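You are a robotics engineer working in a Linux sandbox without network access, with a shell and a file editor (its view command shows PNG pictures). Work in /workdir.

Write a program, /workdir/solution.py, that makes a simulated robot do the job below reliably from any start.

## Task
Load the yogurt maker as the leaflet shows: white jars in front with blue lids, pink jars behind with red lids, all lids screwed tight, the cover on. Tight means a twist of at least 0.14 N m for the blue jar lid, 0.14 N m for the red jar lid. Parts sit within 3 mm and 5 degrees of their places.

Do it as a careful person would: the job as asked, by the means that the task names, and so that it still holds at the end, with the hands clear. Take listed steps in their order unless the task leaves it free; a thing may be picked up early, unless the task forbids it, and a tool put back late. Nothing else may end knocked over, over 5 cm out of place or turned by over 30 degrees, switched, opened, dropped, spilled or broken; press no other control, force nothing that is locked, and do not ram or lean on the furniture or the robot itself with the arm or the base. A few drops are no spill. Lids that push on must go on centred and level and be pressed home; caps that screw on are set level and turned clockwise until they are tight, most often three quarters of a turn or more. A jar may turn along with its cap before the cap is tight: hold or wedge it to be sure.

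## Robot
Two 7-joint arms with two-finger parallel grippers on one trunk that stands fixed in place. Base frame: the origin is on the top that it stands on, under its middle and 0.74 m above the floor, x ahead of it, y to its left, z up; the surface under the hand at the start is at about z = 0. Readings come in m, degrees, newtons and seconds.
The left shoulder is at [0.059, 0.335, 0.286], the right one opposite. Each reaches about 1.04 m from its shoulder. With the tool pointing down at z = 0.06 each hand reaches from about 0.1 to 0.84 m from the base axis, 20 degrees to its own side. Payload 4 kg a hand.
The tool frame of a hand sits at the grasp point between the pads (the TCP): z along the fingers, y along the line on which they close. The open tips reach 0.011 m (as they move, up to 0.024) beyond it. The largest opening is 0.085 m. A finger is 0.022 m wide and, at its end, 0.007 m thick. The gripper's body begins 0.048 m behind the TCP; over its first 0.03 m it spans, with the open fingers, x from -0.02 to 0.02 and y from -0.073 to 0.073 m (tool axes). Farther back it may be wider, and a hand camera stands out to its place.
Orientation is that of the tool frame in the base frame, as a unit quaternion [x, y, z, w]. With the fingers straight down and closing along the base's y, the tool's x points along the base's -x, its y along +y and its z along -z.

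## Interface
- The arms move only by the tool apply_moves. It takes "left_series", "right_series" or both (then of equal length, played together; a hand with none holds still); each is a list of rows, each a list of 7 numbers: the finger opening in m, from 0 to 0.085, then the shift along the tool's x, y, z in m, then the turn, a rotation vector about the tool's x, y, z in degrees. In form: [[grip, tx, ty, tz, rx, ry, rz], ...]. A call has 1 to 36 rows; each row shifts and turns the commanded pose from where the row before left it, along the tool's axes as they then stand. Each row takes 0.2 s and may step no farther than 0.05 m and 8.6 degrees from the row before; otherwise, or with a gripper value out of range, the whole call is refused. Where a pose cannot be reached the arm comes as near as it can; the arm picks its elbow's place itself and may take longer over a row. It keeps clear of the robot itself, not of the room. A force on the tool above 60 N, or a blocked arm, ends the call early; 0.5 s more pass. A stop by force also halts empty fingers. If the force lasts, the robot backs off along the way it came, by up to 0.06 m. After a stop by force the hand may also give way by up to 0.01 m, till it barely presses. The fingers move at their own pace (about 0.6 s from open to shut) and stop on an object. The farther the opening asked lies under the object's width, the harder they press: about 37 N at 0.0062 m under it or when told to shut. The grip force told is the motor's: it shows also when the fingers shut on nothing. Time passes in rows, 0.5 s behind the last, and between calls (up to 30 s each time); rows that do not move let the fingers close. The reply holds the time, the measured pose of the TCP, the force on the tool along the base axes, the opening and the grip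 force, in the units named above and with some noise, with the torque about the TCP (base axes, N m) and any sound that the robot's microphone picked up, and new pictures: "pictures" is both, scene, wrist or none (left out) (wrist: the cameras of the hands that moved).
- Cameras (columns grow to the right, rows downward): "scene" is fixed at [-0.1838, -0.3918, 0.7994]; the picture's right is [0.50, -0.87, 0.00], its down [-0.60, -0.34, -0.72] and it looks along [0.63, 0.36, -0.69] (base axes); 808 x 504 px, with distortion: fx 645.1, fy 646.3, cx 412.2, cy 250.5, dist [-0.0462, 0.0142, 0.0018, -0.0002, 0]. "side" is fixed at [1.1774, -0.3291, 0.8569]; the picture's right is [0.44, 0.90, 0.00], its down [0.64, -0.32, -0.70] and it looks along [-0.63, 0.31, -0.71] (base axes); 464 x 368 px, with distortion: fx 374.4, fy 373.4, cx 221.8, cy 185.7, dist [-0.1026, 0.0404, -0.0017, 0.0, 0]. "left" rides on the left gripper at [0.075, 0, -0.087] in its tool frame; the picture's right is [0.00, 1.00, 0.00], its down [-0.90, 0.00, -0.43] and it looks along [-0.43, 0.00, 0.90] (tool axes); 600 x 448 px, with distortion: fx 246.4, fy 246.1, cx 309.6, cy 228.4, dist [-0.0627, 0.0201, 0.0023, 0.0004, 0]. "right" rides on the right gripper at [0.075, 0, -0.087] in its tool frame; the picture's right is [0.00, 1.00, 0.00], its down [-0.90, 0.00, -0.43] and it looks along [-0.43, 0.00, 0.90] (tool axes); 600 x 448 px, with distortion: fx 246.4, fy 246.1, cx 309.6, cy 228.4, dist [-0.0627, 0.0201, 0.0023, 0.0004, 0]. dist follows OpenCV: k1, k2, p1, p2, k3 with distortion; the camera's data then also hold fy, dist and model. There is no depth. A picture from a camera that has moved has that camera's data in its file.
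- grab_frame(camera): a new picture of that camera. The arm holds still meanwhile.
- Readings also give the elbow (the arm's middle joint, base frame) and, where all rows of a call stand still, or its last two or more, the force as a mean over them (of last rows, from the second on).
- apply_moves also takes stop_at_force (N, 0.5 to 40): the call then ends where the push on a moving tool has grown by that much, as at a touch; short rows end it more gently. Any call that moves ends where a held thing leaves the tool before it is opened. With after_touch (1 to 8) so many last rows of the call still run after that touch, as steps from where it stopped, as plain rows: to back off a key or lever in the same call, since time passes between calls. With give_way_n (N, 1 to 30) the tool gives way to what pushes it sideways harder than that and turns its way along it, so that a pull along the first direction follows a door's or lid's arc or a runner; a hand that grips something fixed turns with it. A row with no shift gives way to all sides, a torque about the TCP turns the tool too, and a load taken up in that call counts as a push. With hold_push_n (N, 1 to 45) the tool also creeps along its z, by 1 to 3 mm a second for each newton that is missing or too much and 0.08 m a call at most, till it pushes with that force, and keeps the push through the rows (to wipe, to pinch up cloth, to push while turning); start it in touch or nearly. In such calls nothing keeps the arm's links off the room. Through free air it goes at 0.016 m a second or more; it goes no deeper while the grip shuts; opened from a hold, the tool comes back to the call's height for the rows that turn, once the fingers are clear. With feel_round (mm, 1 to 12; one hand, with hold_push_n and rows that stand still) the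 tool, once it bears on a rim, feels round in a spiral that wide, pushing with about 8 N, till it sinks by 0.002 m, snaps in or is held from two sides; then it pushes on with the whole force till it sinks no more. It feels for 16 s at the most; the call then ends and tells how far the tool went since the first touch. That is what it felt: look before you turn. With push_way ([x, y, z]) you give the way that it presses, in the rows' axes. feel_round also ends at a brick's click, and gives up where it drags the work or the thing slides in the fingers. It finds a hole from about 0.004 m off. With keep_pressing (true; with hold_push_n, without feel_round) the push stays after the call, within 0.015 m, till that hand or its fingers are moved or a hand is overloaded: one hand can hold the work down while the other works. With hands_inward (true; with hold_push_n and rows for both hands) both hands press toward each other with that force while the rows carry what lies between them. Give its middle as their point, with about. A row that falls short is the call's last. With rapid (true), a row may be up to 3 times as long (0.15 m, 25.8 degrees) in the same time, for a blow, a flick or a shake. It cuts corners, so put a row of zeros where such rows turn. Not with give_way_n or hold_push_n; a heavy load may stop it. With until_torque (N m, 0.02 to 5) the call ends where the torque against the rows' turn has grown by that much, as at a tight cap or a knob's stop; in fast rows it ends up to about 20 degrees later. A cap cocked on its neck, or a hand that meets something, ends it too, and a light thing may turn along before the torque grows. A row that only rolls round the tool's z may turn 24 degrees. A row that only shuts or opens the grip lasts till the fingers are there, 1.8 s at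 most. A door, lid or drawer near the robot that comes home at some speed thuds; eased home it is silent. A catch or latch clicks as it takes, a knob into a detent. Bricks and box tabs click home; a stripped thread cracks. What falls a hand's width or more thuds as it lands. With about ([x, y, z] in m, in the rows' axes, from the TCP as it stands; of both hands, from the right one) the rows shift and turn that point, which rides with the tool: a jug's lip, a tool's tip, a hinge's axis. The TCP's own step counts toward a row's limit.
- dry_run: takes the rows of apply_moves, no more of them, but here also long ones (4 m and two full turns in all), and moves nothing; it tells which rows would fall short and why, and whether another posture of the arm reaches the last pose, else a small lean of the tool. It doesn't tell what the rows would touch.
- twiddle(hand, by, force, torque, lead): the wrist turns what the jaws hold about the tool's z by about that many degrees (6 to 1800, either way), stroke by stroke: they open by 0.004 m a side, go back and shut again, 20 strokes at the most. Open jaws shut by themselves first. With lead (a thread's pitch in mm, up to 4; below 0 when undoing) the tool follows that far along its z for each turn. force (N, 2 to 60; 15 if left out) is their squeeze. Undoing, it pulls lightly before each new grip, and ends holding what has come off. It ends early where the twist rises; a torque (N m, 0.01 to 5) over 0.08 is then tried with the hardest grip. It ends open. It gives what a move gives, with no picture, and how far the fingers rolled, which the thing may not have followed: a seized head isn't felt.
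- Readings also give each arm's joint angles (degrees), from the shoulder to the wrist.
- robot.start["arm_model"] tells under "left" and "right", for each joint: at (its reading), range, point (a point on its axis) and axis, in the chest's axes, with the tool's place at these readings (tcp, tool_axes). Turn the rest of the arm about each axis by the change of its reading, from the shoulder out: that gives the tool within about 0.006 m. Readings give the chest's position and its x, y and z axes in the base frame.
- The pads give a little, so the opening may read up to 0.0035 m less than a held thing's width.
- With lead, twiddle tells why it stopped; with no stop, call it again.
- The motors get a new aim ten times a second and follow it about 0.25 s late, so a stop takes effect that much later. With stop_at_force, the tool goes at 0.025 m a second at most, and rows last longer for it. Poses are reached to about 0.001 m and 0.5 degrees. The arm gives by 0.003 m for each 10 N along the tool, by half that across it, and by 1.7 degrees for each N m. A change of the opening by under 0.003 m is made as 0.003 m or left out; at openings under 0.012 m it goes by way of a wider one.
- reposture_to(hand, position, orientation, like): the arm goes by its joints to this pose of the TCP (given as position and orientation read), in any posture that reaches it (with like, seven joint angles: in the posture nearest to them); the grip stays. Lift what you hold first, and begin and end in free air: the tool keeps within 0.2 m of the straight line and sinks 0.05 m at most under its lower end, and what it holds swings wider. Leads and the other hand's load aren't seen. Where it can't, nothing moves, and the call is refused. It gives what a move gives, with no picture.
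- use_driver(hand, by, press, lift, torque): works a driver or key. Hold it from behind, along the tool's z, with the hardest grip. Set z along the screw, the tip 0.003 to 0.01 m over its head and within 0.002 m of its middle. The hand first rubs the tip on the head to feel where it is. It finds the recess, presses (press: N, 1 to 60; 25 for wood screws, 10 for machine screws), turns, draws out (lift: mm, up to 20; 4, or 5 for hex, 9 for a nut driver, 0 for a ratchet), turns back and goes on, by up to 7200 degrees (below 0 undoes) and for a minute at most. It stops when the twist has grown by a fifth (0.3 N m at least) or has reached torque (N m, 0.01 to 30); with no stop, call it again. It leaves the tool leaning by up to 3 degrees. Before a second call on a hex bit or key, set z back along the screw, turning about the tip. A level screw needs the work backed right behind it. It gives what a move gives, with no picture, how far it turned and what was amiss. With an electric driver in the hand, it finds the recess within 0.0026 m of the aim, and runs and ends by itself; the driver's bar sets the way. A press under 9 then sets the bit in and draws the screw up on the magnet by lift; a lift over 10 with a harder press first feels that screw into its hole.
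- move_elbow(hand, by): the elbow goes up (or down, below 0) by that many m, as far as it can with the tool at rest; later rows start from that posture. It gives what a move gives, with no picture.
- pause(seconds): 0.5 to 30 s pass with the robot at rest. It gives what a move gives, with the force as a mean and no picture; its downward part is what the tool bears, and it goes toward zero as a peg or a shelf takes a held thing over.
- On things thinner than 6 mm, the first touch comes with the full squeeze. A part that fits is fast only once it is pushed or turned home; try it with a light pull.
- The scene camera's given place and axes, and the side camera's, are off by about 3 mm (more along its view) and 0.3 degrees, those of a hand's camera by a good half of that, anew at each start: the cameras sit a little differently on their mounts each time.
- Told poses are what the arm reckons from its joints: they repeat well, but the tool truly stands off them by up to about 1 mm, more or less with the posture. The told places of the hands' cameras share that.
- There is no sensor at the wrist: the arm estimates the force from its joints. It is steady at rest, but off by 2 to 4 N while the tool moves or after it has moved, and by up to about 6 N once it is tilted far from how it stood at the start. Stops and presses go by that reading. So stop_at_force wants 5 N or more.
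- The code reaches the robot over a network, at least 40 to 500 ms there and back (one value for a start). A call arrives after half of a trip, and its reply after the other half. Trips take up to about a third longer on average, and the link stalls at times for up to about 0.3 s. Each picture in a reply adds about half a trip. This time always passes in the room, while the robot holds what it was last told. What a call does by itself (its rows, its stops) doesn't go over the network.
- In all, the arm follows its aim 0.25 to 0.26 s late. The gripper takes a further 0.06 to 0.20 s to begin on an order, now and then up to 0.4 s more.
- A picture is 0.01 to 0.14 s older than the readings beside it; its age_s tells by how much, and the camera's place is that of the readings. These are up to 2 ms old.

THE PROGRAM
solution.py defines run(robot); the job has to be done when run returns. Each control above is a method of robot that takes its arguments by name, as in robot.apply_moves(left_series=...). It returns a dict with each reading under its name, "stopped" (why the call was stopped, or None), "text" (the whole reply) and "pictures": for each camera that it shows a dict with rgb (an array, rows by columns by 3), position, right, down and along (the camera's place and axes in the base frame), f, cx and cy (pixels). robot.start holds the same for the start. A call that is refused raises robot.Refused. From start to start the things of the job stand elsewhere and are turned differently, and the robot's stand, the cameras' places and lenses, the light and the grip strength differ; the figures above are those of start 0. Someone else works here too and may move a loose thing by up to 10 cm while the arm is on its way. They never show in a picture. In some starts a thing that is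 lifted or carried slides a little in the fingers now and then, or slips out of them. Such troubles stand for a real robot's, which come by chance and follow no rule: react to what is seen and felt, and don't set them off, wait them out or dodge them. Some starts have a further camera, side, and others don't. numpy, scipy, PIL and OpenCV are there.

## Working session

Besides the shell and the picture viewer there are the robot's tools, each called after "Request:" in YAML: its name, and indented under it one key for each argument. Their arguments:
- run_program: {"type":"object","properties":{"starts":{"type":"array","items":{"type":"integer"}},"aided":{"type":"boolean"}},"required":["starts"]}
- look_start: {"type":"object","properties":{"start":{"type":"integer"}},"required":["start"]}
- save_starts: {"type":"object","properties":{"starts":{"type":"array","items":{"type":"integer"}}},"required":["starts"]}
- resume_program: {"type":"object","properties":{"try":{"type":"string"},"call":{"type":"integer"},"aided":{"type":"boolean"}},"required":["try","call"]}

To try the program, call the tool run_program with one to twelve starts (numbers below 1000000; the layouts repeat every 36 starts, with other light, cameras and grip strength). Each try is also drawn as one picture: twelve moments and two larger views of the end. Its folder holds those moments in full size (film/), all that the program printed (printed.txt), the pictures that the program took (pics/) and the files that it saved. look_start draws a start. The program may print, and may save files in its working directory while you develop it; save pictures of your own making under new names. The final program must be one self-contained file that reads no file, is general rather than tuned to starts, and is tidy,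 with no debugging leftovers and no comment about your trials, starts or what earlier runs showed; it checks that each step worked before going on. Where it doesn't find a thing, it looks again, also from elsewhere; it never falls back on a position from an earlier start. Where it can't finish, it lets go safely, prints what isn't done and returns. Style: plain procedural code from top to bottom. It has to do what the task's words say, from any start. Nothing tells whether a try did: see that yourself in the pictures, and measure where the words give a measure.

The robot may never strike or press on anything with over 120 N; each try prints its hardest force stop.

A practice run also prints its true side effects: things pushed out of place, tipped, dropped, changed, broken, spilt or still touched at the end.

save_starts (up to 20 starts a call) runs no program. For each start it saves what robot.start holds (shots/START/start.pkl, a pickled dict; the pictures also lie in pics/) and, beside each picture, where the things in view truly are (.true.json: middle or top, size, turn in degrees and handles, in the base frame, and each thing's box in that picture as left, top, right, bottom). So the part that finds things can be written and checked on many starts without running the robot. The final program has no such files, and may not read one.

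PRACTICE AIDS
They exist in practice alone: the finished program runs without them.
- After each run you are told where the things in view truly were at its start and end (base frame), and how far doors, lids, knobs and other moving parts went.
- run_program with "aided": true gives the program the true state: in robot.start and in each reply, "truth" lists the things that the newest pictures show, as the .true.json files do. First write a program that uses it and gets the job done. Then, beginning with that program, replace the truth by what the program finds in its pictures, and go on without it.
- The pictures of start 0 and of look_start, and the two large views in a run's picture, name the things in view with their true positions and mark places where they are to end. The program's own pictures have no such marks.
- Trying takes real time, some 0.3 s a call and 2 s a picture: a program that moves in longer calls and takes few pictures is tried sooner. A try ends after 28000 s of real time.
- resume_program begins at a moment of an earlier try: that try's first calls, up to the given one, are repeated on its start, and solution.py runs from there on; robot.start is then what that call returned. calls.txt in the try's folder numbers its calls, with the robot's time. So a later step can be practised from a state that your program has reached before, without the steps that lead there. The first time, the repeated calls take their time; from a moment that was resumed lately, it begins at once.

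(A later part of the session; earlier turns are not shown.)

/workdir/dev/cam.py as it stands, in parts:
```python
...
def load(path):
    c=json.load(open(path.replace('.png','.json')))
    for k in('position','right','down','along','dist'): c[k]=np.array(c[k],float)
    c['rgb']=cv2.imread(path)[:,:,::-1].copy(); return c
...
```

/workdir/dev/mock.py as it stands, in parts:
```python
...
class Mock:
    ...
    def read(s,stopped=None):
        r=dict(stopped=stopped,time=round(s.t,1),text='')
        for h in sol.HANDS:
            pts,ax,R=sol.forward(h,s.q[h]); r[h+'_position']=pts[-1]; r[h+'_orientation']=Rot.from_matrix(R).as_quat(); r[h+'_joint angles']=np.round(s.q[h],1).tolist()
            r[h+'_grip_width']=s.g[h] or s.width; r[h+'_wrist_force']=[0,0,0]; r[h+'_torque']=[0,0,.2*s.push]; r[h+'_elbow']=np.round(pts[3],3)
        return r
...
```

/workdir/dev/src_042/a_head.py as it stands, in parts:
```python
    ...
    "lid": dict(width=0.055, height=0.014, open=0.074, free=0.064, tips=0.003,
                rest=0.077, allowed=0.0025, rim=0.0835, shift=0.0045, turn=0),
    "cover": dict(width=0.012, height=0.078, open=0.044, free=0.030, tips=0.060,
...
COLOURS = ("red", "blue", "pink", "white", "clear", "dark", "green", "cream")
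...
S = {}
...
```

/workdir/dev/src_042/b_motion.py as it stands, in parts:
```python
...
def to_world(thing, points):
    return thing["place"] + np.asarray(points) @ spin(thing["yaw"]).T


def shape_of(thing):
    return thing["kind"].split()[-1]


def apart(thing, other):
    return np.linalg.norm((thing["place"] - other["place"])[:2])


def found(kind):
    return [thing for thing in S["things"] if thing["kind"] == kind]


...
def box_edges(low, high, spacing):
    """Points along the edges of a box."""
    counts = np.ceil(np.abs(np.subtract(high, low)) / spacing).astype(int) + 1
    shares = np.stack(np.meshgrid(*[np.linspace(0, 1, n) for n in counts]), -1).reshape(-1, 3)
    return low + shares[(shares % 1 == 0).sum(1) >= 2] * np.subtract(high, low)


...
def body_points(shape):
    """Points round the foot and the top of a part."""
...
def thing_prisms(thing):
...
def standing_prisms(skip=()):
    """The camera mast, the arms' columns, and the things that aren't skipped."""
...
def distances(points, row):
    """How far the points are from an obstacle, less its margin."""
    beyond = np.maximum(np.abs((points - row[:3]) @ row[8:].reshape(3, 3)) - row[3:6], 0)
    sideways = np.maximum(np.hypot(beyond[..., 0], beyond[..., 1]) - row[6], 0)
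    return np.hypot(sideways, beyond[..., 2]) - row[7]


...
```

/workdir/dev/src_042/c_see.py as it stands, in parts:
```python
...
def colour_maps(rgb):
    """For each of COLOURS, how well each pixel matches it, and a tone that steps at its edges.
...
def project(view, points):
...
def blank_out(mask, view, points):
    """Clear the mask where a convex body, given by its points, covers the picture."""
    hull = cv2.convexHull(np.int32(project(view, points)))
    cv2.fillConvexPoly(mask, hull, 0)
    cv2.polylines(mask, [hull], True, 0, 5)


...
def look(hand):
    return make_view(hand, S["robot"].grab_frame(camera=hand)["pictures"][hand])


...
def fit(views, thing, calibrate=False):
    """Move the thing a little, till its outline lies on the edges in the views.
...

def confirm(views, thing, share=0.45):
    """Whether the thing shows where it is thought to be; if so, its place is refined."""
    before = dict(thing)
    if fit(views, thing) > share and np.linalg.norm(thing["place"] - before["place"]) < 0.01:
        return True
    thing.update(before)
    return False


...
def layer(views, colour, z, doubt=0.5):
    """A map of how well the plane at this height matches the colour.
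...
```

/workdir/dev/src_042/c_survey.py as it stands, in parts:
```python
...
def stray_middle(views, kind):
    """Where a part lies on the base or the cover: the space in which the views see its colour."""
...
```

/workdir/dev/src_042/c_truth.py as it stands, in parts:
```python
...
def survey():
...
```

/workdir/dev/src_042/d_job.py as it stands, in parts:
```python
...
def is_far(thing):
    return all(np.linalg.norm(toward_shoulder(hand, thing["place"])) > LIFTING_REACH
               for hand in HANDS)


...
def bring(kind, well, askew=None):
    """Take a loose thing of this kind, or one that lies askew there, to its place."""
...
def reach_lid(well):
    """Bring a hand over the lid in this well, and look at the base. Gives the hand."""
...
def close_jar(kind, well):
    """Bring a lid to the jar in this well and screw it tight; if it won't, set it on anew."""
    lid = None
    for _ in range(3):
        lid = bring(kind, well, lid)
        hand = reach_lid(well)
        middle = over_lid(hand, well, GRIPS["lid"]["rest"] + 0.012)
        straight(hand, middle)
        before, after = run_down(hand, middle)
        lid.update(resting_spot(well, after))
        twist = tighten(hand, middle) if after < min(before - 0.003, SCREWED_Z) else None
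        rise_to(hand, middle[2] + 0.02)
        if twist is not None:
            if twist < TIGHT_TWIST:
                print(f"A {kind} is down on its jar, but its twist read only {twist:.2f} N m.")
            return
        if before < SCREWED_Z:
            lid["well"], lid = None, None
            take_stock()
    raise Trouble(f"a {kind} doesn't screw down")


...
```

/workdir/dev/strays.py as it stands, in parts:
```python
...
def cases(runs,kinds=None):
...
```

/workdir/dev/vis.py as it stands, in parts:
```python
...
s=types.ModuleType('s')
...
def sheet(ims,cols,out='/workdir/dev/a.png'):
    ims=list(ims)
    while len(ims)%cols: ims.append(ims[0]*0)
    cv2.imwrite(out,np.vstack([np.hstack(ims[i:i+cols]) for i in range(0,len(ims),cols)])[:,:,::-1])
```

```bash
cd /workdir; dev/build.sh; cmp solution.py dev/sol_042.py; cat dev/build.sh dev/t32.py dev/t33.py dev/vis.py dev/mkresume.py src/log.py; ls runs | tail -40
```

```text
#!/bin/bash
# build.sh [extra dev file]
cd /workdir
cat src/a_head.py src/b_motion.py src/c_see.py src/c_survey.py src/d_job.py > solution.py
for f in "$@"; do cat src/$f.py >> solution.py; done
python3 -c "import ast;ast.parse(open('/workdir/solution.py').read())"
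import sys,re,os; os.environ['OMP_NUM_THREADS']='1'; sys.path.insert(0,'/workdir/dev')
from vis import *
def one(run):
    out=[]; ev=open(run+'/events.txt').read().split('\n'); begin(run); L=pickle.load(open(run+'/log.pkl','rb'))['log']; want={}
    for k,line in enumerate(ev):
        m=re.match(r'\[(\d+) t\d+\] PUT True (\w+ lid) (\d)',line)
        if m and 'confirm base' in ev[k+1]:
            feel='FEEL' in ev[k-1]; foot=re.search(r'foot ([\d.]+)',ev[k-2 if feel else k-1]); after=re.search(r'foot ([\d.]+)',ev[k-1])
            rd=next((re.search(r'to ([\d.]+) from ([\d.]+)',l) for l in ev[k:] if 'run down' in l),None)
            if foot and rd: want[int(ev[k+1][1:].split()[0])]=(m[2],int(m[3]),feel,float(foot[1]),float(after[1]),float(rd[2]))
    for i,h,p,last,T,held in shots(run):
        if i in want:
            S.update(reading=last,mount=L[i+1]['mount'],things=[dict(t) for t in L[i+1]['things']]); S['base']=s.found('base')[0]
            lid=[t for t in s.in_well(want[i][1]) if t['kind']==want[i][0]][0]; t=dict(lid); v=s.make_view(h,p); q=s.fit([v],t)
            out.append((run[-12:],i,*want[i][2:],q,s.apart(t,lid)))
    return out
from multiprocessing import Pool
R=sum(Pool(2).map(one,sorted(glob.glob('/workdir/runs/03[138]_*')+glob.glob('/workdir/runs/04[03]_*'))),[]); pickle.dump(R,open('/workdir/dev/lids.pkl','wb'))
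A=np.array([r[2:] for r in R],float); print(len(A)); np.set_printoptions(precision=4)
print('first foot',np.histogram(A[:,1]*1e3,np.arange(74,86,.5))[0]); print('after feel',np.sort(A[A[:,0]>0,2])[[0,1,-3,-2,-1]]); print('touch',np.sort(A[:,3])[[0,1,2,-4,-3,-2,-1]])
print('q',np.sort(A[:,4])[:8],np.isnan(A[:,4]).sum(),'apart',np.sort(A[:,5])[-8:])
import sys; sys.path.insert(0,'/workdir/dev')
from vis import *
begin('/workdir/runs/043_start363'); L=pickle.load(open('/workdir/runs/043_start363/log.pkl','rb'))['log']; S['mount']=L[-1]['mount']
for n,place in(('502',[.622,.058,.077]),('569',[.546,.059,.077])):
    f=f'/workdir/runs/042_start363/pics/{n}_right'; p=json.load(open(f+'.json')); p={k:np.array(v) if isinstance(v,list) else v for k,v in p.items()}; p['rgb']=cv2.imread(f+'.png')[:,:,::-1].copy()
    v=s.make_view('right',p); v['free'][:]=1; t=dict(kind='blue lid',place=np.array(place),yaw=0.,well=0); print(n,s.fit([v],t),(t['place']-place)*1e3)
import sys; sys.path.insert(0,'/workdir/dev')
from data import *
import types,time
s=types.ModuleType('s')
exec(compile(''.join(open('/workdir/src/'+f).read() for f in ['a_head.py','b_motion.py','c_see.py']+[f for f in ['c_survey.py'] if os.path.exists('/workdir/src/'+f)]),'all','exec'),s.__dict__)
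S=s.S
np.set_printoptions(precision=2,suppress=True,linewidth=200)
def begin(run):
    st=start(run); S.clear()
    S.update(reading=st,things=[],held=None,leaflet=None,base=None,arms={h:s.read_arm(st,h) for h in s.HANDS},mount={h:np.zeros(6) for h in s.HANDS},opening={h:.085 for h in s.HANDS})
    return things(st['truth'])
def views(run,upto=999):
    out=[]
    for n,(i,h,p,last,T,held) in enumerate(shots(run)):
        if n>=upto: break
        S['reading']=last; v=s.make_view(h,p); v.update(i=i,T=T,held=held,last=last); out.append(v)
    return out
def draw(v,things,reach=.002,scale=2,crop=None):
    im=cv2.resize(v['rgb'],None,fx=scale,fy=scale,interpolation=cv2.INTER_CUBIC)
    for t in things:
        P,R,M=s.find_edges(v,s.free_mask(v,t),t,reach)
        for uv,m in zip(s.project(v,P),M):
            cv2.circle(im,tuple(np.int32(np.rint((uv+.5)*scale-.5)).tolist()),1,(255,0,255) if np.isnan(m) else (0,255,0) if abs(m)<1.5 else (255,255,0),-1)
    if crop: im=im[crop[1]*scale:crop[3]*scale,crop[0]*scale:crop[2]*scale]
    return im.copy()
def sheet(ims,cols,out='/workdir/dev/a.png'):
    ims=list(ims)
    while len(ims)%cols: ims.append(ims[0]*0)
    cv2.imwrite(out,np.vstack([np.hstack(ims[i:i+cols]) for i in range(0,len(ims),cols)])[:,:,::-1])
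# mkresume.py RUN CALL body.py : solution.py = program + log + state of that call + body
import sys,pickle,subprocess,numpy as np
run,call,body=sys.argv[1],int(sys.argv[2]),sys.argv[3]
subprocess.run(['/workdir/dev/build.sh','log'])
old=pickle.load(open(f'/workdir/runs/{run}/log.pkl','rb'))
slim=dict(arm_model=old['arm_model'],log={0:dict(reply={k:old['log'][0]['reply'][k] for k in('chest axes','chest position')}),call:{k:old['log'][call][k] for k in('things','mount')}})
with open('/workdir/solution.py','a') as f:
    f.write('\n_OLD=%r\n'%pickle.dumps(slim)+open('/workdir/src/resume.py').read()+'\n\ndef _run(robot):\n    _restore(robot, %r, %d)\n    _body()\n\n'%(run,call)+open(body).read())


# ---- development log
import pickle as _pickle
import traceback as _tb
_run = run
_EV = []
_KINDS = {"yogurt maker base": "base", "white yogurt jar": "white jar", "pink yogurt jar": "pink jar",
          "blue jar lid": "blue lid", "red jar lid": "red lid", "clear cover": "cover", "yogurt maker leaflet": "leaflet"}


def _say(*a, loud=False):
    line = "[%d t%.0f] " % (len(S["robot"].log) - 1, S["reading"]["time"]) + " ".join(str(x) for x in a)
    _EV.append(line)
    if loud:
        print(line[:160])


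class _Spy:
    def __init__(self, robot):
        self._robot, self.log, self.start, self.Refused = robot, [], robot.start, robot.Refused
        self.truth = []
        self.keep("start", {}, robot.start)

    def keep(self, name, k, r):
        slim = {a: b for a, b in r.items() if a not in ("pictures", "arm_model")}
        slim["cams"] = {c: {a: b for a, b in p.items() if a != "rgb"} for c, p in (r.get("pictures") or {}).items()}
        if slim["cams"]:
            self.truth = r.get("truth") or []
        held = S.get("held")
        self.log.append(dict(name=name, args=k, reply=slim, held=held and dict(kind=held["thing"]["kind"], offset=held["offset"].copy(), axes=held["axes"].copy()),
                             things=[dict(t) for t in S.get("things", [])], mount={h: m.copy() for h, m in S.get("mount", {}).items()}))
        if r.get("stopped") and "as was asked" not in r["stopped"] and "it sank and" not in r["stopped"] and (held or "held thing left" not in r["stopped"]):
            _say("STOP", r["stopped"][:200], loud=True)
        for line in r.get("text", "").split("\n"):
            if name not in ("move_elbow", "start") and any(w in line for w in ("leant", "out of reach", "sound", "thud", "crack", "click", "clear of")):
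                _say("TEXT", line[:200], loud=True)

    def __getattr__(self, name):
        def call(**k):
            r = getattr(self._robot, name)(**k)
            self.keep(name, k, r)
            return r
        return call


def _err(thing):
    own = [t for t in S["robot"].truth if _KINDS.get(t["name"]) == " ".join(thing["kind"].split()[:2])]
    if not own:
        return ""
    t = min(own, key=lambda t: np.linalg.norm(thing["place"][:2] - t["centre"][:2]))
    e = thing["place"] - np.r_[t["centre"][:2], t["foot_top_z"][0]]
    return "err %s" % np.round(e * 1e3, 1) + (" yaw %.1f" % wrap(thing["yaw"] - t["yaw"], 180 if thing["kind"] == "cover" else 360) if thing["kind"] in ("base", "cover") else "") + (" TILT %s" % t["tilt"] if t["tilt"] > 1 else "")


def _wrap(name, after):
    inner = globals()[name]

    def outer(*a, **k):
        r = inner(*a, **k)
        after(r, *a, **k)
        return r
    globals()[name] = outer


_last = {}
_wrap("fit", lambda r, views, thing, **k: _last.update(q=r, place=thing["place"]))
_wrap("confirm", lambda r, views, thing, *a: len(views) == 1 and _say("confirm", thing["kind"], r, "q%.2f" % _last["q"], np.round(_last["place"], 4), _err(thing), loud=not r))
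_wrap("neighbours_stay", lambda r, *a: r or _say("neighbour gone", loud=True))
_wrap("search", lambda r, views: _say("search", len(views), r, loud=bool(r) or S["working"] is not None))
_wrap("calibrate", lambda r, hand: _say("calibrate", hand, r, "q%.2f" % _last["q"], np.round(S["mount"][hand] * 1e3, 1), loud=not r))
_wrap("read_wall", lambda r, view, side: _say("wall", r, side, loud=not r))
_wrap("travel", lambda r, hand, goal: r or _say("no travel", hand, np.round(goal, 3), loud=True))
_wrap("pick", lambda r, hand, thing, heading, pitch, *a: _say("PICK", r, thing["kind"], hand, round(heading), pitch, S["reading"][hand + "_grip_width"], "AWRY" * ("awry" in thing), loud=not r))
_wrap("put", lambda r, hand, thing, well: _say("PUT", r, thing["kind"], well, "off", np.round((thing["place"] - resting_spot(well, 0)["place"])[:2] * 1e3, 1), "yaw %.1f" % wrap(thing["yaw"] - S["base"]["yaw"], 180), loud=not r))
_wrap("lower", lambda r, hand, pose: S["held"] and _say("lower", r, "foot %.4f" % S["held"]["thing"]["place"][2], S["reading"][hand + "_grip_width"], S["reading"][hand + "_wrist_force"]))
_wrap("set_down", lambda r, spot, allowed: r or _say("not felt to rest", S["held"] and "foot %.4f" % S["held"]["thing"]["place"][2], loud=True))
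_wrap("play", lambda r, hand, rows, **k: "feel_round" in k and _say("FEEL", S["held"]["thing"]["kind"], "foot %.4f" % S["held"]["thing"]["place"][2], [l[-27:] for l in S["reading"]["text"].split("\n") if "first touch" in l], (S["reading"]["stopped"] or "")[28:90]))
_wrap("has_toppled", lambda r, view, jar: r and _say("TOPPLED", np.round(jar["place"], 3), round(jar["yaw"])))
_wrap("draw_nearer", lambda r, thing: _say("drew nearer", thing["kind"], np.round(thing["place"], 3), loud=True))
_wrap("stray_middle", lambda r, views, kind: _say("STRAY", kind, r if r is None else np.round(r, 3), loud=True))
_wrap("make_room", lambda r, thing: _say("made room for", thing["kind"], loud=True))
_wrap("turn_up", lambda r, lid: _say("turned over", S["working"], np.round(lid["place"], 3), loud=True))
_wrap("run_down", lambda r, hand, middle: _say("run down to %.4f from %.4f" % r[::-1], loud=not 0.0042 < r[0] - r[1] < 0.0057))
_wrap("tighten", lambda r, hand, middle: _say("TIGHT %.2f" % r))
_wrap("touch_lid", lambda r, hand, middle, sweep: _last.update(touch=r))
_wrap("turn_lid", lambda r, hand, degrees, push: _say("turn", hand, degrees, push, "touch %.4f" % _last["touch"], "twist %.2f" % r, S["reading"][hand + "_wrist_force"], S["reading"][hand + "_grip_width"]))


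def run(robot):
    S.clear()
    _EV.clear()
    spy = _Spy(robot)
    try:
        _run(spy)
    except Exception:
        print(_tb.format_exc()[-900:])
    finally:
        _pickle.dump(dict(log=spy.log, arm_model=robot.start.get("arm_model")), open("log.pkl", "wb"))
        open("events.txt", "w").write("\n".join(_EV) + "\n")
039_start107
039_start72
039_start74
039_start76
039_start82
039_start86
039_start89
040_start300
040_start302
040_start314
040_start318
040_start325
040_start326
040_start332
040_start345
040_start352
040_start353
040_start357
040_start359
041_start108
041_start110
041_start118
041_start122
041_start125
041_start137
042_start360
042_start363
042_start364
042_start365
042_start366
042_start367
042_start369
042_start370
042_start377
042_start383
042_start392
042_start394
043_start363
044_start363
045_start363
```

```bash
cd /workdir; sed -i "s/return things(st\['truth'\])/return things(st.get('truth') or [])/" dev/vis.py; cat dev/data.py; time python3 dev/t32.py
```

```text
import json,pickle,glob,os,numpy as np,cv2
KINDS = {"yogurt maker base": "base", "white yogurt jar": "white jar", "pink yogurt jar": "pink jar",
         "blue jar lid": "blue lid", "red jar lid": "red lid", "clear cover": "cover", "yogurt maker leaflet": "leaflet"}
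def things(T):
    out=_things(T)
    for t in out:
        if t["kind"]=="leaflet":
            a=np.radians(t["yaw"]); t["place"]=t["place"]-.096*np.array([-np.sin(a),np.cos(a),0])
    return out
def _things(T): return [dict(kind=KINDS[t["name"]], place=np.r_[t["centre"][:2], t["foot_top_z"][0]], yaw=float(t["yaw"]), well=None, tilt=t["tilt"]) for t in T if t["name"] in KINDS]
def shots(run):
    """yield (index, hand, picture dict with rgb, last reading with poses, truth things, held)"""
    D=pickle.load(open(run+'/log.pkl','rb')); last=None
    files={h:sorted(glob.glob(f'{run}/pics/*_{h}.png'),key=lambda f:int(os.path.basename(f).split('_')[0])) for h in('left','right')}
    for i,e in enumerate(D['log']):
        r=e['reply']
        if 'left_position' in r: last=r
        for h in('right','left'):
            if h in r['cams'] and files[h]:
                f=files[h].pop(0); assert np.allclose(json.load(open(f[:-3]+'json'))['position'],r['cams'][h]['position'],atol=1e-3)
                yield i,h,dict(r['cams'][h],file=f,rgb=cv2.imread(f)[:,:,::-1].copy()),last,things(r.get('truth') or []),e['held']
def start(run):
    D=pickle.load(open(run+'/log.pkl','rb')); return dict(D['log'][0]['reply'],arm_model=D['arm_model'])
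227
first foot [  0   0   0   1   7 140  30   1   1   0   0   0   0   0   1   1   0   7  17  19   0   0   0]
after feel [0.0746 0.075  0.0775 0.0778 0.0787]
touch [0.0761 0.0762 0.0762 0.0778 0.0781 0.0782 0.0782]
q [0.3548 0.4286 0.4333 0.4516 0.4688 0.4688 0.4815 0.4848] 0 apart [0.0038 0.0038 0.0039 0.0039 0.0039 0.0041 0.0042 0.0043]
real	0m20.799s
user	0m32.856s
sys	0m1.571s
```

```bash
cd /workdir; ls runs/043_start363 runs/042_start363 | head -40; grep -n "blue lid" runs/043_start363/events.txt | tail -20; tail -30 runs/043_start363/events.txt
```

```text
runs/042_start363:
calls.txt
film
film.png
pics
printed.txt
solution.py

runs/043_start363:
calls.txt
events.txt
film
film.png
log.pkl
pics
printed.txt
solution.py
119:[430 t936] confirm blue lid True q1.00 [ 0.4978 -0.0933  0.    ] err [-2.2  0.7  0. ]
120:[432 t942] confirm blue lid True q1.00 [ 0.4981 -0.0935  0.    ] err [-1.9  0.5  0. ]
121:[435 t947] PICK True blue lid left 308 0 0.0548 
125:[446 t962] PUT True blue lid 2 off [0. 0.] yaw 7.8
135:[497 t1081] confirm blue lid True q1.00 [ 0.7143 -0.1613  0.    ] err [0.3 0.7 0. ]
136:[499 t1088] confirm blue lid True q0.85 [ 0.7146 -0.1611  0.    ] err [0.6 0.9 0. ]
137:[502 t1094] PICK True blue lid right 8 0 0.0545 
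141:[512 t1107] PUT True blue lid 1 off [0. 0.] yaw 37.2
151:[561 t1222] confirm blue lid True q1.00 [ 0.6556 -0.0739  0.    ] err [0.6 1.1 0. ]
152:[563 t1227] confirm blue lid True q0.88 [ 0.6562 -0.0738  0.    ] err [1.2 1.2 0. ]
153:[566 t1233] PICK True blue lid right 60 0 0.0548 
157:[577 t1247] PUT True blue lid 0 off [0. 0.] yaw -15.0
[533 t1171] turn right 240 16 touch 0.0723 twist -0.11 [0.8, -5.1, 15.5] 0.032
[539 t1186] run down to 0.0721 from 0.0770
[545 t1199] turn right 30 44 touch 0.0713 twist 0.15 [-7.0, -7.1, 42.6] 0.0
[551 t1208] turn right 30 44 touch 0.0711 twist 0.23 [-6.6, -6.3, 42.7] 0.0
[557 t1218] turn right 30 44 touch 0.0713 twist 0.22 [-5.5, -4.9, 42.9] 0.0
[558 t1218] TIGHT 0.20
[561 t1222] confirm blue lid True q1.00 [ 0.6556 -0.0739  0.    ] err [0.6 1.1 0. ]
[563 t1227] confirm blue lid True q0.88 [ 0.6562 -0.0738  0.    ] err [1.2 1.2 0. ]
[566 t1233] PICK True blue lid right 60 0 0.0548 
[568 t1235] confirm base True q0.59 [0.6252 0.0979 0.    ] err [2.2 1.9 0. ] yaw 0.2
[571 t1240] lower True foot 0.0838 0.0548 [1.3, 0.2, 7.1]
[575 t1244] lower False foot 0.0770 0.0548 [2.7, 2.1, 2.3]
[577 t1247] PUT True blue lid 0 off [0. 0.] yaw -15.0
[579 t1248] confirm base True q0.62 [0.6239 0.0977 0.    ] err [0.9 1.7 0. ] yaw -0.1
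[585 t1267] turn right 240 16 touch 0.0770 twist -0.01 [0.2, -0.8, 14.7] 0.0343
[591 t1289] turn right 240 16 touch 0.0742 twist -0.30 [-1.3, -2.1, 17.5] 0.0317
[597 t1311] turn right 240 16 touch 0.0720 twist 0.00 [1.8, -2.2, 15.7] 0.0376
[604 t1326] run down to 0.0719 from 0.0770
[610 t1338] turn right 30 44 touch 0.0712 twist 0.25 [-5.6, -7.5, 43.6] 0.0
[616 t1347] turn right 30 44 touch 0.0714 twist 0.12 [-5.3, -5.5, 41.6] 0.0
[622 t1357] turn right 30 44 touch 0.0716 twist 0.13 [-5.8, -5.6, 43.1] 0.0
[623 t1358] TIGHT 0.17
[627 t1368] confirm cover True q0.83 [0.9227 0.068  0.    ] err [-2.3  0.   0. ] yaw -0.9
[629 t1374] confirm cover True q0.63 [0.9232 0.0682 0.    ] err [-1.8  0.2  0. ] yaw -1.1
[632 t1380] PICK True cover left 2 45 0.0139 
[634 t1384] confirm base True q0.56 [0.6208 0.0967 0.    ] err [-2.2  0.7  0. ] yaw -0.6
[637 t1390] lower False foot 0.0539 0.0139 [0.0, 0.6, -4.1]
[641 t1396] lower False foot 0.0497 0.0139 [-1.1, 0.7, -2.2]
[642 t1406] FEEL cover foot 0.0452 [' [-0.0013, 0.0009, -0.0044]'] : it sank and bears again, or is held from two sides; the comm
[644 t1408] PUT True cover None off [0. 0.] yaw -0.0
```

```bash
cd /workdir; cat src/resume.py; cat dev/body1.py; sed -n 500,540p runs/042_start363/calls.txt | cut -c1-150; cat src/force3.py
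```

```text
# ---- development: go on from a moment of a logged try
def _restore(robot, run_name, call):
    old = _pickle.load(open("/workdir/runs/%s/log.pkl" % run_name, "rb")) if _OLD is None else _pickle.loads(_OLD)
    e = old["log"][call]
    start = dict(old["log"][0]["reply"], arm_model=old["arm_model"])
    S.update(robot=robot, reading=robot.start, things=e["things"], held=None, working="left", missed=[], bare=[],
             arms={h: read_arm(start, h) for h in HANDS}, lag={h: np.zeros(6) for h in HANDS}, mount=e["mount"],
             opening={h: min(0.085, round(robot.start[h + "_grip_width"], 3)) for h in HANDS})
    S["base"] = found("base")[0]
def _body():
    survey()
    c = found("cover")[0]
    print("cover", c["place"], c["yaw"])
    h = "left"
    S["opening"][h] = 0.0
    inward = S["arms"][h]["shoulder"] * [1, 1, 0] - c["place"]; inward /= np.linalg.norm(inward)
    hd = np.degrees(np.arctan2(-inward[1], -inward[0]))
    # push it out first
    pose = np.r_[c["place"][:2] - [0.17, 0], 0.05, 0, 30]
    print(travel(h, at_height(pose, 0.15))); straight(h, pose)
    straight(h, pose + [0.068, 0, 0, 0, 0], 0.005); print(S["reading"][h + "_wrist_force"])
    straight(h, pose); rise_to(h, 0.15)
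    survey(); c = found("cover")[0]; print("cover", c["place"], c["yaw"])
    pose = np.r_[(c["place"] + 0.1 * inward)[:2], 0.07, hd, 45]
    print(travel(h, at_height(pose, 0.15)), lower(h, pose), pose_now(h))
    follow(h, spaced(np.array([pose_now(h), pose_now(h) + np.r_[0.07 * inward, 0, 0]]), 0.004), hold_push_n=10, push_way=(-tool_frame(h)[1][2]).tolist())
    print(S["reading"][h + "_wrist_force"], pose_now(h), S["reading"]["stopped"])
    rise_to(h, 0.15)
    survey(); c = found("cover")[0]; print("cover", c["place"], c["yaw"])
    bring("cover", None)
    withdraw()
500 1067.6 s apply_moves
501 1069.7 s apply_moves
502 1071.7 s apply_moves
503 1071.9 s grab_frame
504 1073.0 s apply_moves
505 1075.4 s apply_moves
506 1076.5 s apply_moves
507 1077.4 s apply_moves
508 1078.3 s apply_moves
509 1079.8 s apply_moves
510 1081.3 s apply_moves
511 1082.6 s apply_moves
512 1083.7 s apply_moves
513 1085.2 s apply_moves
514 1085.5 s grab_frame
515 1086.7 s apply_moves
516 1087.6 s apply_moves
517 1091.7 s apply_moves
518 1093.6 s apply_moves
519 1094.9 s apply_moves
520 1102.8 s apply_moves
521 1103.9 s apply_moves
522 1108.2 s apply_moves
523 1112.3 s apply_moves
524 1113.7 s apply_moves
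525 1115.3 s apply_moves
526 1116.2 s apply_moves
527 1117.3 s apply_moves
528 1119.6 s reposture_to
529 1123.5 s apply_moves
530 1123.8 s grab_frame
531 1124.8 s apply_moves
532 1127.0 s reposture_to
533 1130.2 s apply_moves
534 1130.5 s grab_frame
535 1132.5 s apply_moves
536 1132.8 s grab_frame
537 1134.7 s apply_moves
538 1134.9 s grab_frame
539 1137.7 s apply_moves
540 1137.9 s grab_frame


# ---- development: drop parts over the base, and fetch them by the truth
_dropped = set()
_put = put
_loud = _say
_vision = stray_middle
_TRUTH_ONLY = False


def _say(*a, loud=False):
    _loud(*a, loud=loud and a[0] in ("TEXT",) and "thud" not in a[1])


def close_jar(kind, well):
    bring(kind, well)


def stray_middle(views, kind):
    seen = {}
    for e in S["robot"].log[-45:]:
        for t in (e["reply"].get("truth") or []) if e["reply"]["cams"] else []:
            if _KINDS.get(t["name"]) == kind and all(np.linalg.norm(o["place"][:2] - t["centre"][:2]) > 0.008 or abs(o["place"][2] - t["foot_top_z"][0]) > 0.012 for o in found(kind)):
                seen = t
    mine = _vision(views, kind)
    _say("TRUE", kind, seen.get("centre"), seen.get("tilt"), "err", None if mine is None or not seen else np.round((mine - seen["centre"]) * 1e3))
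    if not _TRUTH_ONLY:
        return mine
    return np.array(seen["centre"]) if seen and seen["centre"][2] > 0 else None


def put(hand, thing, well):
    key = (id(S["robot"]), thing["kind"], well)
    if key in _dropped or well is None or (thing["kind"] != "white jar" and well % 3 == 1):
        return _put(hand, thing, well)
    _dropped.add(key)
    rng = np.random.default_rng(int(abs(thing["place"][0]) * 1e6))
    near = (thing["place"] - S["base"]["place"]) @ spin(S["base"]["yaw"])
    for _ in range(10):
        at = np.clip(near[:2], -BASE_HALF, BASE_HALF) * rng.uniform(0.3, 1.0, 2)
        if carry_over(dict(place=to_world(S["base"], [*at, 0.07]), yaw=0.0)) or not S["held"]:
            break
    turn = np.r_[0, 0, 0, 0, rng.uniform(-20, 20)]
    if way_is_clear(hand, spaced(np.array([pose_now(hand), pose_now(hand) + turn]), 0.03)):
        straight(hand, pose_now(hand) + turn)
    S["held"] = None
    set_opening(hand, 0.07)
    rise_to(hand, 0.22)
    _say("DROP", thing["kind"])
    return False


STEPS = STEPS[:4]
```

```bash
cd /workdir; python3 - <<'E'
import re
p='src/a_head.py'; t=open(p).read()
t=t.replace('rest=0.077, allowed=0.0025, rim=0.0835','rest=0.077, allowed=0.0016, rim=0.0835')
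open(p,'w').write(t)
p='src/c_see.py'; t=open(p).read()
t=t.replace('''def confirm(views, thing, share=0.45):
    """Whether the thing shows where it is thought to be; if so, its place is refined."""
    before = dict(thing)
    if fit(views, thing) > share and np.linalg.norm(thing["place"] - before["place"]) < 0.01:
''','''def confirm(views, thing, share=0.45, shift=0.01):
    """Whether the thing shows where it is thought to be; if so, its place is refined."""
    before = dict(thing)
    if fit(views, thing) > share and apart(thing, before) < shift:
''')
open(p,'w').write(t)
p='src/d_job.py'; t=open(p).read()
t=t.replace('''                return thing
        elif not hand and is_far(thing):''','''                return thing
        elif thing is askew:
            thing["well"] = None
        elif not hand and is_far(thing):''')
t=t.replace('''    lid = None
    for _ in range(3):
        lid = bring(kind, well, lid)
        hand = reach_lid(well)
''','''    lid = None
    for attempt in range(5):
        lid = bring(kind, well, lid)
        hand = reach_lid(well)
        # A lid that has tipped on the jar's rim shows off its middle.
        if attempt < 2 and not confirm([look(hand)], lid, 0.25, 0.0065):
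            continue
''')
open(p,'w').write(t)
E
cat > dev/body3.py <<'E'
def _body():
    S["working"] = "right"
    S["things"] = [t for t in S["things"] if not (t["kind"] == "blue lid" and t["well"] is None)]
    views, missing = survey()
    print(missing, stray_middle(views, "blue lid"))
    _pickle.dump(dict(views=[dict(v, matches=None, tones=None) for v in views], things=S["things"], mount=S["mount"], arms=S["arms"], reading={k: v for k, v in S["reading"].items() if k != "pictures"}, bare=S["bare"]), open("state.pkl", "wb"))
    print([(t["centre"], t["tilt"], t["yaw"]) for t in S["robot"].truth if t["name"] == "blue jar lid"])
E
python3 dev/mkresume.py 043_start363 560 dev/body3.py
```

```text
(no output)
```

Request:
resume_program:
  try: "042_start363"
  call: 527
  aided: true

```text
start 363: the program ran to its end; ended at 1200 s after 45 calls; force stops 0; side effects: none; picture: runs/046_start363/film.png
truly, at the start (base frame, m): yogurt maker base middle [0.623, 0.096, 0.027], turned 0.0 degrees; white yogurt jar middle [0.408, -0.1, 0.033], turned -70.0 degrees; white yogurt jar middle [0.386, 0.165, 0.033], turned -3.0 degrees; white yogurt jar middle [0.223, -0.088, 0.033], turned -17.0 degrees; pink yogurt jar middle [0.42, 0.053, 0.033], turned -16.0 degrees; pink yogurt jar middle [0.329, 0.018, 0.033], turned -120.0 degrees; pink yogurt jar middle [0.296, 0.211, 0.033], turned -20.0 degrees; clear cover middle [0.925, 0.068, 0.039], turned 2.0 degrees; blue jar lid middle [0.5, -0.094, 0.007], turned 12.0 degrees; blue jar lid middle [0.655, -0.075, 0.007], turned 63.0 degrees; blue jar lid middle [0.714, -0.162, 0.007], turned 16.0 degrees; red jar lid middle [0.575, -0.095, 0.007], turned 0.0 degrees; red jar lid middle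 [0.769, -0.073, 0.007], turned -115.0 degrees; red jar lid middle [0.864, -0.201, 0.007], turned 29.0 degrees; yogurt maker leaflet middle [0.623, 0.32, 0.133], turned -3.0 degrees
truly, at the end (base frame, m): yogurt maker base middle [0.623, 0.096, 0.027], turned 0.0 degrees; white yogurt jar middle [0.699, 0.059, 0.051], turned 43.0 degrees; white yogurt jar middle [0.546, 0.058, 0.051], turned -137.0 degrees; white yogurt jar middle [0.622, 0.058, 0.051], turned -179.0 degrees; pink yogurt jar middle [0.699, 0.135, 0.051], turned 135.0 degrees; pink yogurt jar middle [0.623, 0.135, 0.051], turned 58.0 degrees; pink yogurt jar middle [0.547, 0.136, 0.051], turned 175.0 degrees; clear cover middle [0.925, 0.068, 0.039], turned 2.0 degrees; blue jar lid middle [0.699, 0.059, 0.079], turned 71.0 degrees; blue jar lid middle [0.571, 0.068, 0.073], turned -143.0 degrees; blue jar lid middle [0.622, 0.058, 0.079], turned 151.0 degrees; red jar lid middle [0.699, 0.135, 0.079], turned 51.0 degrees; red jar lid middle [0.623, 0.135, 0.079], turned -100.0 degrees; red jar lid middle [0.547, 0.136, 0.079], turned 138.0 degrees
[15 t1141] search 6 ['blue lid']
[29 t1168] search 12 ['blue lid']
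[45 t1199] search 12 ['blue lid']
[45 t1199] STRAY blue lid [0.901 0.064 0.085]
['blue lid'] [0.90077866 0.064083   0.08545455]
[([0.699, 0.059, 0.079], 0, 71.0), ([0.571, 0.068, 0.073], 65, -143.0), ([0.622, 0.058, 0.079], 0, 151.0)]
```

```bash
cd /workdir; ls runs/046_start363 runs/046_start363/pics | head -30; cat > dev/t34.py <<'E'
import sys; sys.path.insert(0,'/workdir/dev')
from vis import *
D=pickle.load(open('/workdir/runs/046_start363/state.pkl','rb'))
S.update(things=D['things'],mount=D['mount'],arms=D['arms'],reading=D['reading'],held=None,bare=D['bare'],missed=[],working='right',opening={h:.085 for h in s.HANDS})
S['base']=s.found('base')[0]
V=D['views']
for v in V: v['matches'],v['tones']=s.colour_maps(v['rgb'])
if __name__=='__main__':
    ims=[]
    for v in V:
        u,w=s.project(v,np.array([.571,.068,.073])); 
        if 0<u<600 and 0<w<448:
            im=cv2.getRectSubPix(v['rgb'],(130,110),(float(u),float(w))); ims.append(cv2.resize(im,None,fx=2,fy=2,interpolation=cv2.INTER_CUBIC))
    print(len(V),len(ims)); sheet(ims[:12],4)
    print([(t['kind'],t['place'].round(3),round(t['yaw'])) for t in S['things'] if t['well'] is None])
E
python3 dev/t34.py
```

```text
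runs/046_start363:
calls.txt
events.txt
film
film.png
log.pkl
pics
printed.txt
solution.py
state.pkl

runs/046_start363/pics:
588_right.json
588_right.png
591_right.json
591_right.png
593_right.json
593_right.png
596_left.json
596_left.png
599_left.json
599_left.png
601_left.json
601_left.png
604_right.json
604_right.png
606_right.json
606_right.png
608_right.json
608_right.png
18 16
[('leaflet', array([0.63, 0.23, 0.  ]), 0), ('base', array([0.62, 0.1 , 0.  ]), 0), ('cover', array([0.92, 0.07, 0.  ]), 2)]
```

View /workdir/dev/a.png

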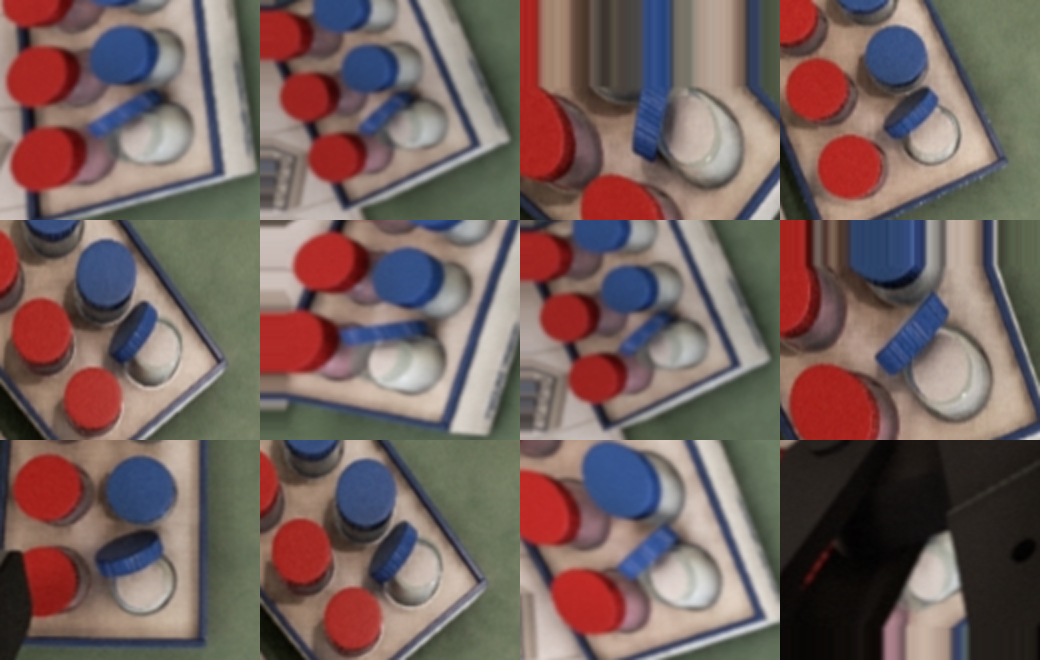

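```bash
cd /workdir; cat dev/t27.py dev/strays.py; ls -la dev/*.pkl; nproc
```

```text
import sys; sys.path.insert(0,'/workdir/dev')
from strays import *
for name,kind,c,tilt,V in cases([r for a in sys.argv[1:] for r in sorted(glob.glob('/workdir/runs/'+a))],['white jar']):
    t=time.time(); m=s.stray_middle(V,kind)
    print(name[9:],kind,'z%.3f'%c[2],tilt,'s%.2f'%S['score'],None if m is None else np.int32(np.round((m-c)*1e3)),flush=True)
print(time.time()-t)
import sys,re; sys.path.insert(0,'/workdir/dev')
from vis import *
def cases(runs,kinds=None):
    for run in runs:
        begin(run); L=pickle.load(open(run+'/log.pkl','rb'))['log']; seen=set(); SH=None
        for line in open(run+'/events.txt'):
            m=re.match(r'\[(\d+) t\d+\] TRUE (\w+ \w+) (\[.*?\]) (\d+)',line)
            if not m or m[3] in seen or (kinds and m[2] not in kinds): continue
            seen.add(m[3]); n=int(m[1])
            if SH is None: SH=list(shots(run))
            own=[x for x in SH if x[0]<=n][-18:]
            S.update(mount=L[min(n+1,len(L)-1)]['mount'],things=[dict(t) for t in L[min(n+1,len(L)-1)]['things']]); S['base']=s.found('base')[0]
            V=[]
            for i,h,p,last,T,held in own:
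                S['reading']=last; V.append(s.make_view(h,p))
            yield run[-12:].strip('/s')+':%d'%n,m[2],np.array(eval(m[3])),int(m[4]),V
def feats(rgb):
    smooth = cv2.GaussianBlur(np.float32(rgb), (0, 0), 0.7)
    red, green, blue = cv2.split(np.log((smooth + 4) / (1 - 0.7 * smooth / 255)))
    warm, cool = red - green, blue - green
    top = (warm < 0) & (cool < -0.15) & (smooth[..., 1] > 50)
    return [plane - (np.median(plane[top]) if top.mean() > 0.02 else usual) for plane, usual in ((warm, -0.15), (cool, -0.38), (green, 5.4))]
if __name__=='__main__':
    ims=[]
    for name,kind,c,tilt,V in cases(sorted(glob.glob('/workdir/runs/039_*')),['white jar']):
        v=max(V,key=lambda v:(v['position'][2]-c[2])/np.linalg.norm(v['position']-c)**3*float(s.sample(v['free'],s.project(v,c[None,None]))[0,0]))
        uv=np.int32(s.project(v,c)); x0,y0=np.clip(uv[0]-55,0,490),np.clip(uv[1]-45,0,358)
        F=feats(v['rgb']); g=lambda a:np.uint8(np.dstack([np.clip(a,0,1)]*3)*255)
        print(name,tilt)
        ims+=[cv2.resize(a[y0:y0+90,x0:x0+110],None,fx=2,fy=2) for a in (v['rgb'],g((F[0]-.0)/.5),g(F[2]/1.3))]
    sheet(ims,6)
-rw-r--r-- 1 agent agent  19752 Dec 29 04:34 dev/lids.pkl
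-rw-r--r-- 1 agent agent 309552 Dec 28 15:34 dev/prof.pkl
2
```

```bash
cd /workdir; cat > dev/t35.py <<'E'
import sys,os; os.environ['OMP_NUM_THREADS']='1'; sys.path.insert(0,'/workdir/dev')
from strays import *
from scipy.ndimage import gaussian_filter
def variant(views,kind,mode):
    colour = s.COLOURS.index(kind.split()[0].replace("white", "cream"))
    def mask(view):
        m=view['free'].copy()
        for o in S['things']:
            sh=s.shape_of(o)
            if sh in s.ROUND and (mode==0 or (mode==1 and (sh=='lid' or kind.endswith('jar'))) or (mode==2 and o['kind']==kind)):
                s.blank_out(m,view,s.to_world(o,s.body_points(sh)))
            if sh=='cover' and kind=='blue lid':
                s.blank_out(m,view,s.to_world(o,s.box_edges(np.r_[-s.HANDLE_HALF,s.COVER_HEIGHT],np.r_[s.HANDLE_HALF,s.HANDLE_TOP],.1)))
        return m
    views = [dict(view, free=mask(view)) for view in views]
    heights = np.arange(0.008, 0.12, 2 * s.CELL)
    points = np.stack(np.broadcast_arrays(*s.GRID, heights[:, None, None]), -1)
    near = [s.distances(points, s.thing_prisms(thing)[0]) < 0.07 for thing in [S["base"], *s.found("cover")]]
    scores = np.array([s.layer(views, colour, z, 8) for z in heights]) * np.any(near, 0)
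    for row in s.standing_prisms():
        scores[s.distances(points, row) <= 0] = 0
    scores = gaussian_filter(scores, (1, 3, 3))
    around = np.abs(points - points.reshape(-1, 3)[scores.argmax()]).max(-1) < 0.04
    P=points[around & (scores > 0.8 * scores.max())]; Q=points[around & (scores > 0.5 * scores.max())]
    w,v=np.linalg.eigh(np.cov(Q[:,:2].T))
    return P.mean(0),scores.max(),np.degrees(np.arctan2(v[1,1],v[0,1]))%180,np.sqrt(w[1]/w[0])
def show(name,kind,c,tilt,V):
    R=[variant(V,kind,m) for m in (0,1,2)]
    print(name,kind,'z%.3f'%c[2],tilt,*['| s%.2f %s'%(r[1],np.int32(np.round((r[0]-c)*1e3))) for r in R],'ax %.0f %.1f'%R[2][2:],flush=True)
def one(run):
    for c in cases([run],['red lid','blue lid']): show(*c)
if __name__=='__main__':
    import t34
    show('363','blue lid',np.array([.571,.068,.073]),65,t34.V)
    from multiprocessing import Pool
    Pool(2).map(one,sorted(glob.glob('/workdir/runs/039_*')+glob.glob('/workdir/runs/041_*')))
E
time python3 dev/t35.py
```

```text
363 blue lid z0.073 65 | s0.21 [170 -49 -13] | s0.58 [-11  -2  28] | s0.58 [-10  -3  26] ax 106 1.6
039_start72:345 red lid z0.059 15 | s0.83 [-3  1 16] | s0.83 [-3  0 13] | s0.83 [-3  0 13] ax 94 1.1
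039_start101:302 red lid z0.061 0 | s0.73 [10  1 12] | s0.73 [10  1 12] | s0.75 [ 5  3 13] ax 179 1.2
039_start72:393 red lid z0.056 15 | s0.83 [-4  1 19] | s0.83 [-3 -1 15] | s0.83 [-3 -1 15] ax 92 1.1
039_start101:421 red lid z0.053 1 | s0.79 [ 4  4 18] | s0.79 [ 4  4 18] | s0.79 [ 4  4 18] ax 66 1.1
039_start72:509 red lid z0.041 32 | s0.83 [-2  1 32] | s0.83 [-2 -1 28] | s0.83 [-2 -1 28] ax 94 1.1
039_start101:867 blue lid z0.061 180 | s0.79 [ 5  1 15] | s0.79 [ 5  1 15] | s0.79 [ 5  1 15] ax 18 1.2
039_start72:558 red lid z0.037 27 | s0.83 [-3  1 36] | s0.83 [-3 -1 32] | s0.83 [-3 -1 32] ax 88 1.1
039_start107:300 red lid z0.060 15 | s0.79 [-5  2 19] | s0.82 [-3  1 12] | s0.82 [-3  1 12] ax 114 1.0
039_start74:386 red lid z0.059 12 | s0.83 [-4  0 17] | s0.83 [-4  0 17] | s0.83 [-4  0 17] ax 50 1.0
039_start107:417 red lid z0.028 112 | s0.39 [ 0 -4  8] | s0.39 [ 0 -4  8] | s0.39 [ 0 -4  8] ax 49 1.3
039_start74:502 red lid z0.058 9 | s0.81 [ 0  1 17] | s0.81 [ 0  1 17] | s0.81 [ 0  1 15] ax 95 1.1
039_start76:349 red lid z0.059 13 | s0.85 [-1  1 17] | s0.85 [-1  1 16] | s0.85 [-1  1 16] ax 94 1.0
039_start74:912 blue lid z0.073 89 | s0.55 [ 1  0 18] | s0.64 [ 0 -2 11] | s0.64 [ 0 -2 11] ax 15 1.9
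039_start76:462 red lid z0.053 0 | s0.83 [-4  1 22] | s0.84 [-3  0 19] | s0.84 [-3  0 19] ax 62 1.0
039_start76:965 blue lid z0.066 151 | s0.74 [-3  0 14] | s0.81 [-1  1 16] | s0.81 [-1  1 13] ax 3 1.0
039_start86:354 red lid z0.053 180 | s0.82 [ 2 -1 18] | s0.82 [ 2 -1 18] | s0.82 [ 2 -1 18] ax 102 1.1
039_start82:286 red lid z0.053 1 | s0.82 [ 2  0 22] | s0.82 [ 2 -2 20] | s0.82 [ 2 -2 20] ax 90 1.1
039_start89:287 red lid z0.055 13 | s0.79 [ 2  5 16] | s0.79 [ 2  5 16] | s0.79 [ 2  5 16] ax 84 1.0
039_start82:420 red lid z0.044 56 | s0.76 [ 0 -3 28] | s0.75 [ 0 -4 22] | s0.75 [ 0 -4 22] ax 4 1.1
039_start89:401 red lid z0.053 0 | s0.82 [ 2  2 20] | s0.82 [ 2  2 20] | s0.82 [ 2  2 20] ax 92 1.2
039_start82:1016 blue lid z0.060 16 | s0.79 [ 2 -1 18] | s0.82 [ 1 -2 14] | s0.82 [ 1 -2 14] ax 54 1.1
041_start108:570 red lid z0.042 30 | s0.83 [-2  3 31] | s0.83 [-2  1 25] | s0.83 [-2  1 25] ax 81 1.1
039_start82:1131 blue lid z0.076 66 | s0.66 [-2 -6  0] | s0.73 [-1 -6 -3] | s0.73 [-1 -6 -3] ax 147 1.6
041_start108:618 red lid z0.043 29 | s0.83 [-1  3 30] | s0.83 [-1  1 25] | s0.83 [-1  1 25] ax 86 1.1
041_start118:455 red lid z0.057 18 | s0.85 [-3  0 19] | s0.85 [-2  0 17] | s0.85 [-2  0 17] ax 83 1.1
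041_start108:667 red lid z0.042 38 | s0.83 [-1  2 31] | s0.82 [-1  0 27] | s0.82 [-1  0 27] ax 78 1.1
041_start118:504 red lid z0.044 55 | s0.79 [ 0 -1 28] | s0.79 [-1 -3 24] | s0.79 [-1 -3 24] ax 55 1.2
041_start108:715 red lid z0.041 39 | s0.82 [-1  2 32] | s0.82 [-1  0 28] | s0.82 [-1  0 28] ax 72 1.1
041_start118:554 red lid z0.025 0 | s0.68 [-1  0 48] | s0.68 [-1 -1 44] | s0.68 [-1 -1 44] ax 71 1.0
041_start108:763 red lid z0.041 36 | s0.82 [ 0  3 32] | s0.82 [ 0  1 28] | s0.82 [ 0  1 28] ax 75 1.1
041_start122:293 red lid z0.053 0 | s0.82 [ 1  1 19] | s0.82 [ 1  1 19] | s0.82 [ 1  1 19] ax 108 1.2
041_start108:811 red lid z0.041 38 | s0.82 [ 0  2 32] | s0.82 [ 0  0 28] | s0.82 [ 0  0 28] ax 73 1.1
041_start122:412 red lid z0.043 49 | s0.77 [-2  4 24] | s0.77 [-2  4 24] | s0.77 [-2  4 24] ax 94 1.4
041_start108:859 red lid z0.041 39 | s0.82 [ 0  2 32] | s0.81 [ 0  1 28] | s0.81 [ 0  1 28] ax 68 1.1
041_start122:460 red lid z0.043 47 | s0.77 [-1  4 24] | s0.77 [-1  4 24] | s0.77 [-1  4 24] ax 94 1.4
041_start110:291 red lid z0.061 0 | s0.83 [-3 -1 15] | s0.83 [-3 -1 15] | s0.83 [-3 -1 15] ax 166 1.1
041_start122:510 red lid z0.042 45 | s0.78 [-1  4 25] | s0.77 [-1  4 25] | s0.77 [-1  4 25] ax 96 1.3
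041_start110:405 red lid z0.053 0 | s0.80 [-1  1 20] | s0.80 [-1  1 19] | s0.80 [-1  1 19] ax 89 1.2
041_start122:561 red lid z0.025 0 | s0.77 [-1  4 40] | s0.77 [-1  4 40] | s0.77 [-1  4 40] ax 103 1.3
041_start110:907 blue lid z0.028 111 | s0.75 [-4 -1 16] | s0.75 [-4 -1 16] | s0.75 [-5 -1 17] ax 42 1.5
041_start125:504 red lid z0.053 1 | s0.83 [ 6  1 20] | s0.83 [ 6  1 20] | s0.83 [ 6  1 20] ax 99 1.1
041_start137:388 red lid z0.058 11 | s0.79 [ 4  2 15] | s0.79 [ 4  2 15] | s0.80 [ 4  3 15] ax 52 1.1
041_start137:509 red lid z0.060 16 | s0.78 [ 3  3 14] | s0.78 [ 3  3 14] | s0.78 [ 3  3 14] ax 58 1.3
real	9m38.911s
user	15m59.199s
sys	1m2.654s
```

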